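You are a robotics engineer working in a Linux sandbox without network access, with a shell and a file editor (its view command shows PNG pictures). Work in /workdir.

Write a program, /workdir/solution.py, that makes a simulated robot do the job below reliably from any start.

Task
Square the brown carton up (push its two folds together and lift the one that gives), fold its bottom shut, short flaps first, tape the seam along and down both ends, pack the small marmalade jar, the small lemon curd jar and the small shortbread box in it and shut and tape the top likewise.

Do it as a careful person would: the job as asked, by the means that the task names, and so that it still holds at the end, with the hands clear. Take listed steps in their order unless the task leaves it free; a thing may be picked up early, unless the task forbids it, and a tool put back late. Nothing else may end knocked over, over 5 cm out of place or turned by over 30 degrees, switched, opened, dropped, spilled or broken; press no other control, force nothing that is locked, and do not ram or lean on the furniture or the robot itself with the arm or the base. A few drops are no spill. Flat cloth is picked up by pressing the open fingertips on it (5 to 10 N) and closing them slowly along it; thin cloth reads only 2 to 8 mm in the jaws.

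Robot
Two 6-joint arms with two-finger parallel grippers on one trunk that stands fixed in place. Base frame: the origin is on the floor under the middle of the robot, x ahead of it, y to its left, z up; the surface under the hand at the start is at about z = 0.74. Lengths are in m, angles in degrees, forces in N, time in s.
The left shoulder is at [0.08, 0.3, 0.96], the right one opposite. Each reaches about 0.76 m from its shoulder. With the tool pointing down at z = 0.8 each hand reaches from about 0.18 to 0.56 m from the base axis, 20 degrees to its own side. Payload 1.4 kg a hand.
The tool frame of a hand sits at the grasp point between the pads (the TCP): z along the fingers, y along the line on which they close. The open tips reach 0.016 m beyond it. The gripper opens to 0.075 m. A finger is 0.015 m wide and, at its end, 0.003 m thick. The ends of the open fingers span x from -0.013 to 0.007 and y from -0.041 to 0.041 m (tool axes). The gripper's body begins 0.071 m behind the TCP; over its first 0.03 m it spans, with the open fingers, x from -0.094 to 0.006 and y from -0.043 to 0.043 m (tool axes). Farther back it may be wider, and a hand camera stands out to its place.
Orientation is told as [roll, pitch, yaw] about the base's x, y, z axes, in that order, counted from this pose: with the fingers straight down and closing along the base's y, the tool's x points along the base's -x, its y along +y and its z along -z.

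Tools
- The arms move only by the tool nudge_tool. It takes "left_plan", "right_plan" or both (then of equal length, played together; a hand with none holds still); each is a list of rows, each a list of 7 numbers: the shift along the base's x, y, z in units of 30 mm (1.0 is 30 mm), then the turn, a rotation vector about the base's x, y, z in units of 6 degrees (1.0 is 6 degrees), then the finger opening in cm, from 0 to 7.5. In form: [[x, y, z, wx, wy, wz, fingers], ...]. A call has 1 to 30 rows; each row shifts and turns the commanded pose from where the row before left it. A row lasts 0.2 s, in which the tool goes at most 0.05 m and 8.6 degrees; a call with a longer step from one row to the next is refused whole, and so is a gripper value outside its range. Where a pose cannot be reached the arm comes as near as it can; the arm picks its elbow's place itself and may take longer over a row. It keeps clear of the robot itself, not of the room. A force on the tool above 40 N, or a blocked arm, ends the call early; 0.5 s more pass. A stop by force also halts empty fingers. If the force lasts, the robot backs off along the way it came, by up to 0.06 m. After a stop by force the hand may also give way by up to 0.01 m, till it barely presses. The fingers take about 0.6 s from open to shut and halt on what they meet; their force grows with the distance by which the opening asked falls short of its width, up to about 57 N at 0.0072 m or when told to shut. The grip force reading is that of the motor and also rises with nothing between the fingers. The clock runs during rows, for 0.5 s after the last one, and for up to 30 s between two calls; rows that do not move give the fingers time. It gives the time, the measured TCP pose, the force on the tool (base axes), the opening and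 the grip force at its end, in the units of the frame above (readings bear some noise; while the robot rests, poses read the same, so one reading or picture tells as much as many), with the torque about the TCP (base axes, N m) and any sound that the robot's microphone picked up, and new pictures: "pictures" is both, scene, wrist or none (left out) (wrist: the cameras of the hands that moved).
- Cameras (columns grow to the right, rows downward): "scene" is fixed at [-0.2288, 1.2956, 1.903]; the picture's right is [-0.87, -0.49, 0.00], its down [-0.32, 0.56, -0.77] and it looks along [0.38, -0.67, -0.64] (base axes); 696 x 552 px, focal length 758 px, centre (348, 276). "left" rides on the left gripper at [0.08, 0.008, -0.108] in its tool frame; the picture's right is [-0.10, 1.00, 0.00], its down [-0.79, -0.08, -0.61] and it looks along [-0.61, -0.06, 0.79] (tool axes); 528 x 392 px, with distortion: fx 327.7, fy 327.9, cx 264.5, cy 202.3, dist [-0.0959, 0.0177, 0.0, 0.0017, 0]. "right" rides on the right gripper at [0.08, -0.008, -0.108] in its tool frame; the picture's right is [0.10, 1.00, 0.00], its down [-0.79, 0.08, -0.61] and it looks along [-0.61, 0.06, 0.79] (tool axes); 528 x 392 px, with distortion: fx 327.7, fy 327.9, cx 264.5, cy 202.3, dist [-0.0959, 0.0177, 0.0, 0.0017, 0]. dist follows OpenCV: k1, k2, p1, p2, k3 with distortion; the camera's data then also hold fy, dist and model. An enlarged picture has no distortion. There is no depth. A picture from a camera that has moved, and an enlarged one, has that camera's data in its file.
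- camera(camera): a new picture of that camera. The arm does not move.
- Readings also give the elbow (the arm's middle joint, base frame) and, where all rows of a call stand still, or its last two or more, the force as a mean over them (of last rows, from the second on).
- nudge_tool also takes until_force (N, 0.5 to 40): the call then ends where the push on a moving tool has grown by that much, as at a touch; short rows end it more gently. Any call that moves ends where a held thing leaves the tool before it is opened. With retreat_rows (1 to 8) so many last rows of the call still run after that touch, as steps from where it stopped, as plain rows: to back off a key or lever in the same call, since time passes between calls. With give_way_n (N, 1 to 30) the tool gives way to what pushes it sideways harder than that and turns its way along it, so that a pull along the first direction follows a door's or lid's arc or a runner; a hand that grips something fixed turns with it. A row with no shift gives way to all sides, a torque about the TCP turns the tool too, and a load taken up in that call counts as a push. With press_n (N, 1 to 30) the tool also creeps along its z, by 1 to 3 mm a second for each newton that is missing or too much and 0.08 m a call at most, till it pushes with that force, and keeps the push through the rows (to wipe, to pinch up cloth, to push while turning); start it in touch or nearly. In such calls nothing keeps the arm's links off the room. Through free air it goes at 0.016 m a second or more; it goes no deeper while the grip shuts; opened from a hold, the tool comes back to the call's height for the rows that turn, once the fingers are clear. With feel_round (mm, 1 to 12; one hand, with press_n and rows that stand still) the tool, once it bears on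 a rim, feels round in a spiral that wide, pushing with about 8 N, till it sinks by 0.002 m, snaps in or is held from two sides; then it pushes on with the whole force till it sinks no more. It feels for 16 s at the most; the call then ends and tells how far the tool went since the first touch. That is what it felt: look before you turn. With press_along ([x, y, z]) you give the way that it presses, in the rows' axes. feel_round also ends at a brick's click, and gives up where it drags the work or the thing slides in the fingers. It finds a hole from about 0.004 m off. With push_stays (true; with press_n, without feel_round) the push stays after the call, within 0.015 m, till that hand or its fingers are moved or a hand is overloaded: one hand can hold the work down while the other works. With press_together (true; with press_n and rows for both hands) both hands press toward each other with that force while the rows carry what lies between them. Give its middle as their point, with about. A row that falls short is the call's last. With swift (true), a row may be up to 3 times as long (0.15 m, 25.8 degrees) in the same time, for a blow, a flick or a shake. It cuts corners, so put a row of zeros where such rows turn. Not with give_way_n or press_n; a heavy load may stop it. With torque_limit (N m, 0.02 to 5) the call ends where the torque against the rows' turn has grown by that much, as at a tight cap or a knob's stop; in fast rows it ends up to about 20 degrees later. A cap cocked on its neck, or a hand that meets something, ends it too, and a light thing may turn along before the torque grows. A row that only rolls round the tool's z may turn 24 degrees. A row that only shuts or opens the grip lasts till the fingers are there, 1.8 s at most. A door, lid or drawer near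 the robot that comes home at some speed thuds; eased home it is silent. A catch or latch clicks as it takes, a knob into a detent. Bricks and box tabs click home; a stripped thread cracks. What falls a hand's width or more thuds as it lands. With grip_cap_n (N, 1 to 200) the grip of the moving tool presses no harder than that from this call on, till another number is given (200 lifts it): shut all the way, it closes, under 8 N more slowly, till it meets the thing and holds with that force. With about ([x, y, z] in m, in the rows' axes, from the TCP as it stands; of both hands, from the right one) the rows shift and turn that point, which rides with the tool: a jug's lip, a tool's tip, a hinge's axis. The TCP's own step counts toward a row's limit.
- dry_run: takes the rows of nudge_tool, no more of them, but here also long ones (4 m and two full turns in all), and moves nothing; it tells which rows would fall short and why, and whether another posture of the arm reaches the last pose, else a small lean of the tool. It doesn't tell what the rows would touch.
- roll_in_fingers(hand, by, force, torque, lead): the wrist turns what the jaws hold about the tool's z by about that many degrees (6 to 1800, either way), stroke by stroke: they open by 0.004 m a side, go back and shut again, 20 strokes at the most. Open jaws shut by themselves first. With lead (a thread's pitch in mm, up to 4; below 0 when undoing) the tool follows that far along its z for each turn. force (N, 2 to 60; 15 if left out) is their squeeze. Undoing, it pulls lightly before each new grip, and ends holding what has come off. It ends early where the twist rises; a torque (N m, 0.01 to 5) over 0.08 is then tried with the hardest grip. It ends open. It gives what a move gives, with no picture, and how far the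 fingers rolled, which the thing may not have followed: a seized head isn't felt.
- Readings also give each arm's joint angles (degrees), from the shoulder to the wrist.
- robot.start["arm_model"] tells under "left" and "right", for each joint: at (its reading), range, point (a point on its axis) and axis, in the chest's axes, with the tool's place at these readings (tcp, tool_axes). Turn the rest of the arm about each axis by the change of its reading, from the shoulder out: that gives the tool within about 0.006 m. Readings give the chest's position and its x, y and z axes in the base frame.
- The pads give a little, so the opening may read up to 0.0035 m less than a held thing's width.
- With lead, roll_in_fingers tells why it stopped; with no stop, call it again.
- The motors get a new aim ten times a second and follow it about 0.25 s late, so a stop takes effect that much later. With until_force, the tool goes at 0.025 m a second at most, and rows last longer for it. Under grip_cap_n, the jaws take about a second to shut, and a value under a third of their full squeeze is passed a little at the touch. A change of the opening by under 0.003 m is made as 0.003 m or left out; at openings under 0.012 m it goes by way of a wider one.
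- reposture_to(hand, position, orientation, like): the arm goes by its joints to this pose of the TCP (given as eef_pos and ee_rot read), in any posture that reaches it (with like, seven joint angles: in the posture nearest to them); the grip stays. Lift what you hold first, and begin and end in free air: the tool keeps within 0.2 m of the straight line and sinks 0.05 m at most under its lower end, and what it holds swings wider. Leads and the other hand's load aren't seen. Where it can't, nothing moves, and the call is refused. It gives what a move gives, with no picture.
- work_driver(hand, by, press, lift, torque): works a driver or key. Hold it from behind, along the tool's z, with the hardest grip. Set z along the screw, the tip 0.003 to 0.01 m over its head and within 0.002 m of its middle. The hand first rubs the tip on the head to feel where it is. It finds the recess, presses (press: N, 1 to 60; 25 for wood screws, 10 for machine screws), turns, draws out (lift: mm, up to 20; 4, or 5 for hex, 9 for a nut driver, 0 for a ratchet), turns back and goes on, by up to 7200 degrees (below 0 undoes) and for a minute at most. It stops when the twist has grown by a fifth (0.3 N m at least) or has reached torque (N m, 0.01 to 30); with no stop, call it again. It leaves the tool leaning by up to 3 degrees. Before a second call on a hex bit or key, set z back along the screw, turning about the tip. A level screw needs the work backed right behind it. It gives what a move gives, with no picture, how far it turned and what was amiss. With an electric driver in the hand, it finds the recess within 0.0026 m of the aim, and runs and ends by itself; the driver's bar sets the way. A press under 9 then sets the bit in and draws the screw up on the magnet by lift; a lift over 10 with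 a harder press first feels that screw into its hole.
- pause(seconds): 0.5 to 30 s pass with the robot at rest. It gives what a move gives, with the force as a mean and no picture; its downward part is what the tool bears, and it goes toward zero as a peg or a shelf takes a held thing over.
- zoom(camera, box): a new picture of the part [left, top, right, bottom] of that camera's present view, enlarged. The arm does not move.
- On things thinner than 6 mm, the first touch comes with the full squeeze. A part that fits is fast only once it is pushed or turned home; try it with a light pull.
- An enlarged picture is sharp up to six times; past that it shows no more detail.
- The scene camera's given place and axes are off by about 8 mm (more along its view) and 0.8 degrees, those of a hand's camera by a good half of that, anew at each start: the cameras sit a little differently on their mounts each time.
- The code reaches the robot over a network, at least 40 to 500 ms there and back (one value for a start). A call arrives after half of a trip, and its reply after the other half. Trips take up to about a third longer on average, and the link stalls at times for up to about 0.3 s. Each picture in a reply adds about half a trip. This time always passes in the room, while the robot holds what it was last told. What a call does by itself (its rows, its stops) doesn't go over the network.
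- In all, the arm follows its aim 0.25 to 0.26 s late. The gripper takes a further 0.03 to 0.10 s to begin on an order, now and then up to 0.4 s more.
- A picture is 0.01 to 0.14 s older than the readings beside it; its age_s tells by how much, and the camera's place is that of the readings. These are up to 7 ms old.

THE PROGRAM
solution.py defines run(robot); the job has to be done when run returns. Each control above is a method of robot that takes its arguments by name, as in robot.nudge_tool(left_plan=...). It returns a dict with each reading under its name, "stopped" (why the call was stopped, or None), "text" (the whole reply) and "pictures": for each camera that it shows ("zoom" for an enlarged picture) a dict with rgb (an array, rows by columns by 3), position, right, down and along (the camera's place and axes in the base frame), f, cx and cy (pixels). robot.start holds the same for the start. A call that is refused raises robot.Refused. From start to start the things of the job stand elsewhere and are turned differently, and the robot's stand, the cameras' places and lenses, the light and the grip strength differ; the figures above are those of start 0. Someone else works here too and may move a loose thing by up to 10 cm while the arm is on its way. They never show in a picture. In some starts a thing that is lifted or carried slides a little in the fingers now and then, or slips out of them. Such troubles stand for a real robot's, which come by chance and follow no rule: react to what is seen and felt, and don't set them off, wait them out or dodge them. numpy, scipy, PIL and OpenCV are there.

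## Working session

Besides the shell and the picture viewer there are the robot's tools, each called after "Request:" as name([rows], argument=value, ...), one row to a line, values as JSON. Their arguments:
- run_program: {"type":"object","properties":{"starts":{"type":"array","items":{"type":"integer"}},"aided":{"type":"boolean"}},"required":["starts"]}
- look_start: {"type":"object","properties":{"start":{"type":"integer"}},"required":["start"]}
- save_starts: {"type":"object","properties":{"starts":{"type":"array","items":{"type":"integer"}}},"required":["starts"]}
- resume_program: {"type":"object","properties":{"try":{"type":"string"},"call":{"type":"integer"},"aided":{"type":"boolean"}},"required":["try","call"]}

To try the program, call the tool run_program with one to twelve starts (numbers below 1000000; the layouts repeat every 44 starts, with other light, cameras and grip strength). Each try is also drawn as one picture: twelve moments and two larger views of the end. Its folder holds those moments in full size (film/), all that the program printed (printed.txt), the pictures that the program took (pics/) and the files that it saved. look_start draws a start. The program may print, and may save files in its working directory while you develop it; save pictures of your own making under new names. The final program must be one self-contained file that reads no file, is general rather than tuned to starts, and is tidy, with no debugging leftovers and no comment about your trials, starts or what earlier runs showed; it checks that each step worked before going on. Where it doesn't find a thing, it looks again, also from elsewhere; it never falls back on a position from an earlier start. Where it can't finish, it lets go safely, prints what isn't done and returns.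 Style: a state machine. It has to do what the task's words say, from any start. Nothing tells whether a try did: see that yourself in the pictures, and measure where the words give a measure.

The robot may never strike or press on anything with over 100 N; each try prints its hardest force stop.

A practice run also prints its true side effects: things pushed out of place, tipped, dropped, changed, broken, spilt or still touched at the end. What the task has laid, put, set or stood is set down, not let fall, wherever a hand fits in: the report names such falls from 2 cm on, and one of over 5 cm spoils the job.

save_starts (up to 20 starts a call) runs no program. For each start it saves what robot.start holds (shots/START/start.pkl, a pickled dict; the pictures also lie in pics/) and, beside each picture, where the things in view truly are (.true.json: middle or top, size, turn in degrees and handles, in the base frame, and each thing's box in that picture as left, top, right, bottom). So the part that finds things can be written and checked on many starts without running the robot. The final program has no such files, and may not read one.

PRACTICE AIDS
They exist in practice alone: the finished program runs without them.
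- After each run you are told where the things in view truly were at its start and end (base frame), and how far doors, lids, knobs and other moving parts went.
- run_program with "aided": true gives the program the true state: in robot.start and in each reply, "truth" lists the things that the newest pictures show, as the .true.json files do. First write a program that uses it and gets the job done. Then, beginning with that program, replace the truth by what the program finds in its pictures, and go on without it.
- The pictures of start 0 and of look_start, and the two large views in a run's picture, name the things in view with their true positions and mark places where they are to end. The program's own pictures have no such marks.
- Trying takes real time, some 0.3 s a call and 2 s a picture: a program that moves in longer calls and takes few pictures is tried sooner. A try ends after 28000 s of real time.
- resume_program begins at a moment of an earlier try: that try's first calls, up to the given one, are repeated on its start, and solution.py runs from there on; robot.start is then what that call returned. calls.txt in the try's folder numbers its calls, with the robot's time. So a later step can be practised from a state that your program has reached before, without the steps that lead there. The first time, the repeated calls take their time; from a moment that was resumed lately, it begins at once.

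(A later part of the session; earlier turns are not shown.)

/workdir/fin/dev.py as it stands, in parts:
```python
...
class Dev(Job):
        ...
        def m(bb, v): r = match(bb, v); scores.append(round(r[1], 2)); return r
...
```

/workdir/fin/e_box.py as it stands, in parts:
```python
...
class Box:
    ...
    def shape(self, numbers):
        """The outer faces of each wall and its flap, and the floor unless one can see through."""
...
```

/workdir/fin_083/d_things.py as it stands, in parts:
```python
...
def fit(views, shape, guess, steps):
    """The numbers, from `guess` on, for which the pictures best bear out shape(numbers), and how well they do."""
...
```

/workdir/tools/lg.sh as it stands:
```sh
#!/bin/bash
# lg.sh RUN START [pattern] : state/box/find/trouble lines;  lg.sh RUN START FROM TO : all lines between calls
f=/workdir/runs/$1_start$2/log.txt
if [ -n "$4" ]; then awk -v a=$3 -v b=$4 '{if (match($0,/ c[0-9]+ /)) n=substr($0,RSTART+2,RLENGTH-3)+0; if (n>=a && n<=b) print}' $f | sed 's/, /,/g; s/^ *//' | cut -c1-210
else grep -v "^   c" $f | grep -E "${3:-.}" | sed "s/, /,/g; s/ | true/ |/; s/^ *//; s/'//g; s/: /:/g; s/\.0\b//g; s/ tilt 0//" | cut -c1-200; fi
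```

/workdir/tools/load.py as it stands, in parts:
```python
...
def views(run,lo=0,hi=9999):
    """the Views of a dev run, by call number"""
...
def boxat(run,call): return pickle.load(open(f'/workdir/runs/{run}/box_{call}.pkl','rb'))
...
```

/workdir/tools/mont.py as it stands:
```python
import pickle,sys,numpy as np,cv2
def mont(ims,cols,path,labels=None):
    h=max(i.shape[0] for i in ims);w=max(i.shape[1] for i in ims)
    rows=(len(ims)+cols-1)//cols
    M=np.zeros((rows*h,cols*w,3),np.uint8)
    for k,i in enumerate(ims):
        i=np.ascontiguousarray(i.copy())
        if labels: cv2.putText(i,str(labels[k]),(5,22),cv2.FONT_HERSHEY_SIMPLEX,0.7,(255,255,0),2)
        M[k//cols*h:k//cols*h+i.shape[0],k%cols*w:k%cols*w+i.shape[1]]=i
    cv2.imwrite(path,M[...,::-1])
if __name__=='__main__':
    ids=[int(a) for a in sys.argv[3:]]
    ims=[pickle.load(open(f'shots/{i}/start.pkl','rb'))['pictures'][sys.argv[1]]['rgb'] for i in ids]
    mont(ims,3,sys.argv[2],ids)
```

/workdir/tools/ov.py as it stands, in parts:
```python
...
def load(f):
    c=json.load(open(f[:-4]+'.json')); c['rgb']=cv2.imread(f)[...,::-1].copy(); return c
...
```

```bash
cd /workdir && tools/lg.sh 082 14 361 381 | grep -E "tape:17" | cut -c1-160; for r in 083_start22 083_start42 083_start36 083_start34; do echo $r; grep -E "tape:17(54|57|59|60|66)<" runs/$r/log.txt | sed -E 's/.*(c[0-9]+) t[0-9]+ tape:17([0-9]+)<<module>:74 R\[([^]]*)\] a[0-9]+ f\[([^]]*)\] w2[0-9]( L.*w46)?/\2 (\3)(\4)/' | tr -d ' ' | paste - - - - - ; done; cat > /tmp/t1.py <<'E'
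exec(open('/workdir/tools/load.py').read())
V=views('087_start14',349,349); v=V[349]
d=boxat('087_start14',354); b=d['box']; e=d['exp'].copy(); e[4:]=(39,91,90,25); 
n,s=fit([v],b.shape,e,(.008,.008,2,0,0,0,0,3)); print((n-e).round(3),s)
e[4]=90; n,s=fit([v],b.shape,e,(.008,.008,2,0,0,0,0,3)); print((n-e).round(3),s)
E
python3 /tmp/t1.py
```

```text
c362 t539 tape:1751<<module>:74 R[2,-2,3] a1 f[-1,-3,2] w22 
c363 t540 settle:573<tape:1752 R[0,1,2] a0 f[2,0,0] w22 
c364 t542 tape:1754<<module>:74 R[0,-2,-1] a2 f[11,-5,-2] w22 L[0,0,-4] a1 f[-1,4,12] w46  rip 
c365 t548 tape:1757<<module>:74 R[1,-3,3] a1 f[-5,-7,-9] w22 L[0,1,-5] a1 f[-2,1,10] w46  rip,rip 
c366 t550 tape:1759<<module>:74 R[0,-2,-8] a1 f[0,-1,4] w22 
c367 t553 tape:1760<<module>:74 R[3,-3,0] a1 f[-1,-7,4] w22  rip,rip 
c368 t555 tape:1762<<module>:74 L[4,0,6] a1 f[3,-2,2] w46 
c369 t559 travel:562<tape:1764 L[-3,-1,2] a1 f[-4,-3,-4] w46 
c371 t567 tape:1766<<module>:74 R[0,-7,9] a3 f[0,-13,-3] w22  rip,rip,rip  rip 
c372 t569 tape:1770<<module>:74 R[0,3,-3] a1 f[1,11,-6] w22 
c373 t570 tape:1770<<module>:74 R[0,4,2] a1 f[2,10,-4] w22 
c374 t571 tape:1770<<module>:74 R[0,2,2] a1 f[2,9,-4] w22 
c375 t572 tape:1770<<module>:74 R[0,2,7] a2 f[3,9,-3] w22  snap 
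c376 t577 tape:1775<<module>:74 R[-2,-8,10] a3 f[4,3,2] w22 
c378 t584 set_down:1254<tape:1776 R[4,-7,6] a2 f[0,0,3] w22 
c381 t587 set_down:1256<tape:1776 R[1,-8,-2] a2 f[-1,0,-4] w74 
083_start22
54(-1,2,-6)(3,-8,1)	57(2,-1,5)(-5,-8,-8)rip,rip	59(0,0,-5)(2,-1,6)rip	60(1,1,0)(-2,-7,4)rip	66(-2,-3,10)(-1,-13,-3)rip,rip,riprip
54(0,3,0)(4,-6,-12)	57(1,-1,5)(-4,-7,-9)rip,rip	59(0,1,-3)(2,-1,7)rip	60(-1,1,0)(-1,-7,4)rip	66(-1,-4,14)(0,-12,-4)rip,rip,riprip
54(1,3,-5)(-5,-11,0)L[5,-1,-3]a1f[-2,5,12]w45rip	57(-1,0,3)(-5,-7,-6)L[3,0,-4]a1f[-1,2,13]w45snap,rip,rip	59(-2,2,-2)(3,-2,5)rip	60(-3,2,-1)(-2,-7,5)rip,rip	66(-3,-3,12)(0,-12,-2)rip,rip,riprip
54(3,-2,7)(9,-6,-4)rip	57(0,-3,3)(-4,-7,-6)rip	59(1,0,0)(2,1,4)rip	60(0,-3,-1)(-2,-8,5)rip,rip	66(2,-4,14)(0,-12,-2)rip,rip,riprip
083_start42
54(1,1,4)(10,-5,-2)rip	57(2,-2,1)(-4,-7,-8)rip,rip	59(1,0,-6)(1,-1,6)	60(2,1,-1)(-2,-7,3)rip,rip	66(0,-5,8)(0,-12,-4)rip,rip,riprip
54(3,-3,0)(11,-5,-5)	57(2,-2,-2)(-4,-6,-8)rip,rip	59(2,-2,-5)(0,-2,4)rip	60(3,-2,-1)(-2,-7,3)rip	66(7,-6,6)(-1,-12,-3)rip,rip,riprip
54(1,0,4)(-4,-11,-1)rip	57(1,-4,-1)(-4,-8,-5)rip,rip	59(-1,-2,-6)(0,-2,7)	60(0,-6,-2)(-2,-8,6)rip,rip	66(-1,-5,10)(-1,-12,-1)rip,rip,riprip,rip
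54(1,2,7)(8,-6,-4)rip	57(1,-1,2)(-5,-7,-4)rip,rip	59(0,-2,-5)(2,-1,6)	60(1,1,0)(-2,-8,6)rip,rip	66(1,-3,11)(0,-12,-2)rip,rip,riprip
083_start36
54(0,3,3)(3,-7,1)rip	57(0,-2,0)(-3,-7,-9)rip,rip	59(-1,-1,-8)(2,-2,4)	60(0,-3,-1)(0,-7,2)rip,rip	66(1,-6,9)(-1,-13,-4)rip,rip,riprip
54(-1,5,1)(11,-5,-2)	57(0,0,-1)(-4,-7,-9)rip,rip	59(1,2,-3)(1,0,7)rip	60(2,1,-1)(-1,-6,4)rip	66(1,-2,8)(0,-12,-4)rip,rip,riprip
54(-1,5,7)(5,-7,1)	57(-1,-5,1)(-6,-8,-5)rip,rip	59(-1,-3,-4)(0,-1,4)rip	60(1,-5,0)(-2,-7,5)rip	66(2,-6,14)(-1,-12,-2)rip,rip,riprip
54(-1,4,-3)(10,-5,-7)rip	57(0,-2,3)(-4,-8,-6)rip,snap,rip,rip	59(0,0,-1)(2,-2,4)rip	60(2,-2,0)(0,-7,5)rip	66(5,-2,12)(0,-11,-1)rip,rip,riprip
083_start34
54(0,-1,1)(-4,-13,-5)	57(1,-2,1)(-3,-8,-8)rip,rip	59(-1,0,5)(0,-3,7)	60(0,0,-1)(-1,-7,2)rip,rip	66(-2,-4,9)(0,-12,-4)rip,rip,riprip,rip
54(-2,6,2)(11,-4,-4)	57(1,1,1)(-5,-7,-8)rip,rip	59(1,2,1)(0,-1,7)rip	60(2,0,-2)(-1,-7,4)rip	66(1,-3,6)(0,-11,-3)rip,rip,riprip
54(-1,0,-2)(-4,-10,-1)rip	57(0,-4,1)(-4,-8,-5)rip,snap,rip,rip	59(1,-2,5)(1,-2,7)	60(1,-4,-2)(-1,-6,6)	66(1,-6,8)(-1,-12,-2)snap
54(-2,4,4)(-3,-11,-1)rip	57(0,-3,-2)(-5,-8,-5)snap,rip,rip	59(1,-2,0)(2,-2,6)rip	60(1,-4,-4)(-1,-7,8)rip	66(2,-6,7)(0,-11,-1)rip,rip,riprip,rip
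54(-2,6,5)(8,-5,-5)rip	57(-1,-1,1)(-5,-7,-5)rip,rip	59(-2,0,-4)(2,-3,4)	60(0,0,-2)(-2,-7,5)rip,rip	66(0,-3,9)(-1,-11,0)rip,rip,riprip
[-0.007 -0.016 -1.26   0.     0.     0.     0.    -4.14 ] (20269.7086058656, 0.4159690695227715)
[-0.008 -0.002 -1.52   0.     0.     0.     0.    -1.47 ] (33895.806885836995, 0.9206292965462263)
```

View /workdir/runs/087_start14/film.png

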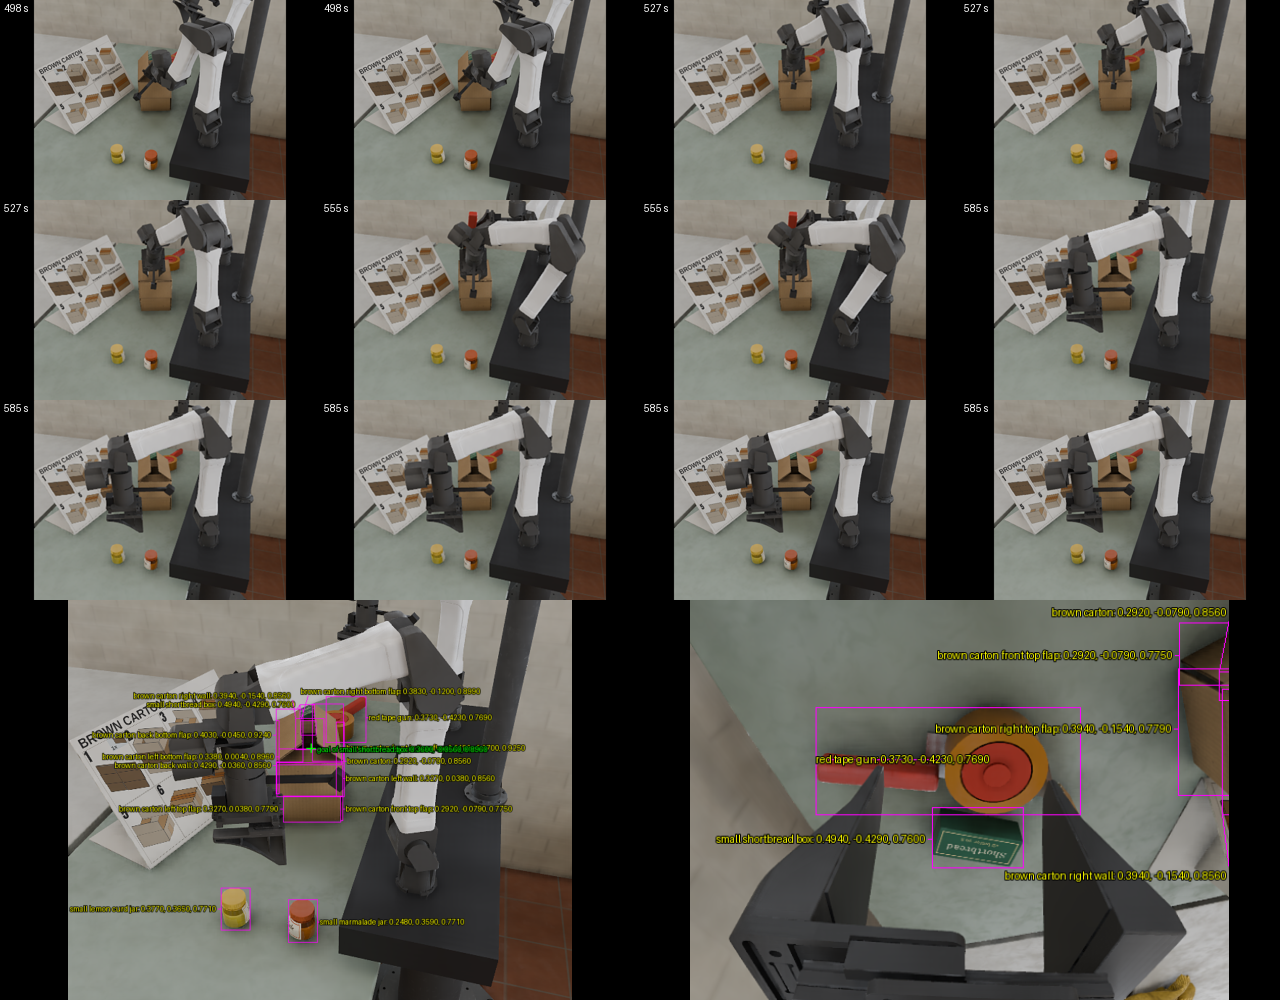

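```bash
cd /workdir && ls runs/087_start14/film runs/082_start14/film | head -40; sed -n '/^ROLLER/,/^def item_grip/p' fin/e_box.py; ls *.md notes* 2>/dev/null; grep -n "heard" runs/087_start14/calls.txt | head; grep -n "GUN\b\|tape gun" fin/d_things.py fin/f_bench.py | head
```

```text
runs/082_start14/film:
00_498s.png
01_498s.png
02_527s.png
03_527s.png
04_527s.png
05_555s.png
06_555s.png
07_585s.png
08_585s.png
09_585s.png
10_592s.png
11_592s.png

runs/087_start14/film:
00_498s.png
01_498s.png
02_527s.png
03_527s.png
04_527s.png
05_555s.png
06_555s.png
07_585s.png
08_585s.png
09_585s.png
10_585s.png
11_585s.png
ROLLER = vec(0.1415, -0.0505, 0.029)
CARRYING_GRIPS = [pose(vec(-0.08, -0.016, 0.029), leaning(EX, pitch)) for pitch in (0, 12, 24)]
TAPING_GRIP = pose(vec(-0.045, -0.016, 0.029), leaning(-EX, 0))


def taping(run, height, slant, ahead=0.0, down=0.0):
    """The gun's roller `run` past the seam's middle on its way to the left end, so high over the top, and the forces that it pushes with."""
    x = lean(EX, slant)
    R = np.column_stack([x, np.cross(-EY, x), -EY])
    return pose(vec(-run, 0, 0.002 + height) - R @ ROLLER, R) @ TAPING_GRIP, -EX * ahead - EZ * down


def item_grip(thing, pitch):
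fin/d_things.py:123:    return Thing("tape gun", parts, bulk, 360, 0.45, "right", (0.018, 0.026), 4.5)
```

```bash
cd /workdir; sed -n 112,124p fin/d_things.py; python3 - <<'E'
import cv2,numpy as np
a=[cv2.imread(f'/workdir/runs/{r}_start14/film/{f}.png') for r,f in (('082','05_555s'),('087','05_555s'),('082','11_592s'),('087','11_585s'))]
print(a[0].shape)
h,w=a[0].shape[:2]
im=np.hstack([cv2.resize(x[int(.05*h):int(.65*h),int(.35*w):int(.68*w)],(340,490),interpolation=cv2.INTER_CUBIC) for x in a]); cv2.imwrite('/workdir/view/m.png',im)
E
```

```text
def shortbread():
    low, high = (-0.055, -0.025, 0), (0.055, 0.025, 0.04)
    parts = [(cuboid(low, high), "green"), (cuboid((*low[:2], 0.04), high), "printed green")]
    return Thing("shortbread box", parts, [(low, high)], 180, 0.1, "right", (0.044, 0.055), 1.0)


def tape_gun():
    """Its x runs from the handle to the roller."""
    parts = [(cuboid((-0.1535, -0.028, 0.013), (-0.025, -0.004, 0.045)), "red"), (drum(0.0365, 0.0095, 0.053, 0.005, 0.053), "amber"),
             (drum(0.0365, 0.0095, 0.036, 0.053, 0.055), "red")]
    bulk = [((-0.154, -0.03, 0.01), (-0.02, -0.002, 0.047)), ((-0.017, -0.045, 0), (0.09, 0.063, 0.058)), ((0.09, -0.063, 0), (0.154, -0.01, 0.058))]
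    return Thing("tape gun", parts, bulk, 360, 0.45, "right", (0.018, 0.026), 4.5)

(400, 640, 3)
```

View /workdir/view/m.png

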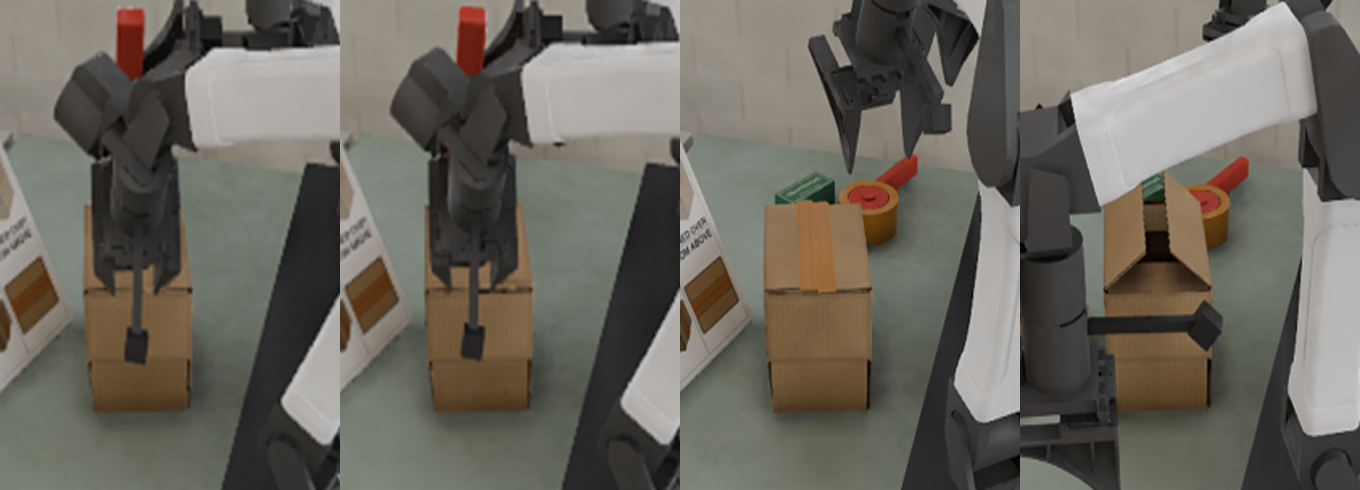

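```bash
cd /workdir && grep -E "^==|BOX|TROUBLE|fold_left:16" runs/074_start4/log.txt | awk '/pack/{p=1} p' | grep -A32 -m1 "fold_left" | cut -c1-200 | sed 's/, /,/g'
```

```text
== c450 t881 real1464 fold_left
  BOX c456 exp[370,0][-85,1,0,0,3,0] est[390,-5][-83,3,0,3,1,8]  sc[0.83] 2s | true M[390,-2,787] yaw 97.0 tilt 90 wall 91.3 {'l': -0.0,'r': -1.5,'f': 0.7,'b': 5.2}
  BOX c467 exp[390,-8][-83,0,53,3,1,8] est[378,-5][-84,2,3,2,3,4]  sc[0.83] 10s | true M[382,-10,787] yaw 96.0 tilt 90 wall 91.2 {'l': -0.0,'r': 1.4,'f': 0.7,'b': 0.9}
!! TROUBLE fold_left the left flap has not folded ['fold_left:1571']
== c469 t918 real1523 take_stock
  BOX c472 exp[378,-5][-84,2,3,2,3,4] est[379,-6][-84,1,1,0,1,3]  sc[0.83] 5s | true M[382,-10,787] yaw 96.0 tilt 90 wall 91.2 {'l': -0.0,'r': 1.4,'f': 0.7,'b': 0.9}
== c472 t921 real1529 fold_left
  BOX c480 exp[370,0][-85,1,1,0,1,0] est[383,-13][-83,2,3,2,2,5]  sc[0.83] 2s | true M[384,-8,787] yaw 96.0 tilt 90 wall 91.2 {'l': -0.0,'r': 1.4,'f': 0.6,'b': 3.3}
  BOX c491 exp[383,-16][-83,0,53,2,2,5] est[375,-8][-84,1,4,2,2,4]  sc[0.83] 9s | true M[378,-12,787] yaw 96.0 tilt 90 wall 91.2 {'l': -0.0,'r': 1.3,'f': 0.6,'b': 1.1}
!! TROUBLE fold_left the left flap has not folded ['fold_left:1571']
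== c493 t959 real1589 take_stock
  BOX c496 exp[375,-8][-84,1,4,2,2,4] est[377,-9][-84,2,1,1,2,3]  sc[0.83] 5s | true M[378,-12,787] yaw 96.0 tilt 90 wall 91.2 {'l': -0.0,'r': 1.3,'f': 0.6,'b': 1.1}
== c496 t962 real1595 fold_left
  BOX c504 exp[370,0][-85,2,1,1,2,0] est[380,-10][-84,2,3,2,2,5]  sc[0.82] 2s | true M[380,-6,787] yaw 96.0 tilt 90 wall 91.2 {'l': -0.0,'r': 1.3,'f': 0.6,'b': 2.5}
  BOX c514 exp[380,-11][-84,0,53,2,2,5] est[377,-4][-85,5,49,1,2,2]  sc[0.85] 7s | true M[380,-6,787] yaw 96.0 tilt 90 wall 91.1 {'l': -0.0,'r': 50.1,'f': 0.6,'b': 1.1}
== c514 t992 real1647 crease_left
  BOX c522 exp[377,-4][-85,5,90,1,2,2] est[377,-6][-85,2,88,0,2,3]  sc[0.82] 6s | true M[380,-8,787] yaw 96.0 tilt 90 wall 91.1 {'l': -0.0,'r': 93.1,'f': 0.6,'b': 1.1}
== c522 t1008 real1673 fold_right
  BOX c529 exp[377,-9][-85,2,88,0,2,0] est[376,-5][-85,0,92,0,3,2]  sc[0.86] 2s | true M[380,-8,787] yaw 96.0 tilt 90 wall 91.1 {'l': -0.0,'r': 93.0,'f': 0.6,'b': 1.5}
  BOX c538 exp[385,-50][-70,0,92,88,3,40] est[371,-41][-74,0,102,91,4,44]  sc[0.97] 8s | true M[378,-44,787] yaw 108.0 tilt 90 wall 91.1 {'l': 87.3,'r': 93.0,'f': 0.6,'b': 44.3}
== c538 t1036 real1734 fold_long
  BOX c554 exp[371,-41][-74,0,102,91,90,90] est[374,-43][-74,0,109,89,90,89]  sc[0.98] 6s | true M[381,-44,787] yaw 108.0 tilt 90 wall 91.1 {'l': 90.0,'r': 93.0,'f': 90.3,'b': 90.3}
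== c554 t1065 real1796 take_gun
== c563 t1085 real1840 tape
== c580 t1132 real1938 take_stock
  BOX c583 exp[374,-43][106,0,89,109,89,90] est[376,-40][108,1,90,137,88,88]  sc[0.94] 9s | true M[381,-44,787] yaw 108.0 tilt 90 wall 91.1 {'l': 89.7,'r': 92.9,'f': 90.0,'b': 90.0}
== c583 t1137 real1947 steer
  BOX c591 exp[370,0][182,1,90,137,88,88] est[367,8][171,1,83,140,87,86]  sc[0.9] 6s | true M[376,2,787] yaw 172.0 tilt 90 wall 91.2 {'l': 89.7,'r': 92.8,'f': 89.9,'b': 89.9}
== c591 t1151 real1971 steer
  BOX c599 exp[370,0][272,1,83,140,87,86] est[404,-2][246,-1,85,140,90,88]  sc[0.86] 7s | true M[412,-6,787] yaw -113.0 tilt 90 wall 91.1 {'l': 89.7,'r': 92.4,'f': 89.8,'b': 89.9}
== c599 t1167 real1997 steer
  BOX c607 exp[370,0][272,-1,85,140,90,88] est[372,4][262,0,83,145,89,87]  sc[0.9] 6s | true M[380,0,787] yaw -97.0 tilt 90 wall 91.1 {'l': 89.7,'r': 92.3,'f': 89.8,'b': 89.8}
== c607 t1180 real2018 steer
```

```bash
cd /workdir && wc -l fin/*.py && cat mk.sh && grep -n "def \|^class " fin/g_job.py
```

```text
   266 fin/a_geometry.py
   312 fin/b_motion.py
   158 fin/c_views.py
   136 fin/d_things.py
   105 fin/dev.py
   178 fin/e_box.py
   231 fin/f_bench.py
   675 fin/g_job.py
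  2061 total
#!/bin/bash
# mk.sh ['python lines appended']
cat fin/[a-g]_*.py fin/dev.py > solution.py; printf "%s\n" "$1" >> solution.py; python3 -m py_compile solution.py; grep -n "while " solution.py; date
12:class Job(Bench):
15:    def __init__(self, robot):
21:    def run(self):
38:    def next_state(self):
72:    def undone(self):
82:    def near(self, place, goal, distance, angle):
85:    def flat_place(self):
88:    def squaring_place(self):
91:    def folding_place(self):
94:    def taping_place(self):
97:    def steering_goal(self):
100:    def work_zone(self):
110:    def in_the_way(self, thing):
113:    def gun_is_home(self):
118:    def survey(self):
133:    def free_reach(self):
138:    def leaflet_shift(self):
141:    def push_leaflet(self):
146:        def finger(hand, side, ahead, height=0.024):
160:    def plan_item(self, thing, blocks, must_be_handy=False):
162:        def cost(T):
166:        def places():
172:    def plan_gun(self, grips, next_grip, blocks):
174:        def cost(T):
177:        def places():
183:    def gun_is_ready(self):
186:    def make_room(self):
188:        def plans():
201:    def lift(self, thing, *way):
206:    def drag_flat(self):
223:        def sliding(path):
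235:    def square_up(self):
242:        def move(step=0.012, **paths):
245:        def tip_at(hand):
260:        def raised(angle, along=0.0, down=0.0):
274:    def stand_up(self):
281:        def reaching(cramp, off=vec(0.01, -0.005, 0.048)):
306:    def pinch(self, hand):
312:    def unpinch(self, hand, opening=6):
317:    def plant(self):
323:    def lean_out(self, hand):
328:    def hold_back_flap(self):
338:    def bring_back(self):
343:    def fold_left(self):
356:        def finger(angle, force=0.0, gap=0.0):
369:    def crease_left(self):
384:    def fold_right(self):
389:        def held(angle, down=5.0):
416:    def fold_front(self):
421:        def push(*stages):
436:    def fold_long(self):
469:    def take_gun(self):
485:    def tape(self):
490:        def roll(stations, braces=(), step=0.006, rest=0):
524:    def inspect_seam(self):
532:    def steer(self):
547:        def stations(hand, share, gap, cramp, height=-0.038, force=0.0):
562:    def roll_over(self):
567:        def stations(hand, angle, cramp, gap=0.0, back=0.0, force=0.0):
584:    def packing_grip(self, thing):
587:    def pack(self):
614:    def return_gun(self):
620:    def take_stock(self):
632:    def find_slipped(self):
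643:    def let_go(self, hands=HANDS):
655:    def put_by(self, hand):
667:    def rise(self, hand):
670:    def withdraw(self, hand):
674:def run(robot):
```

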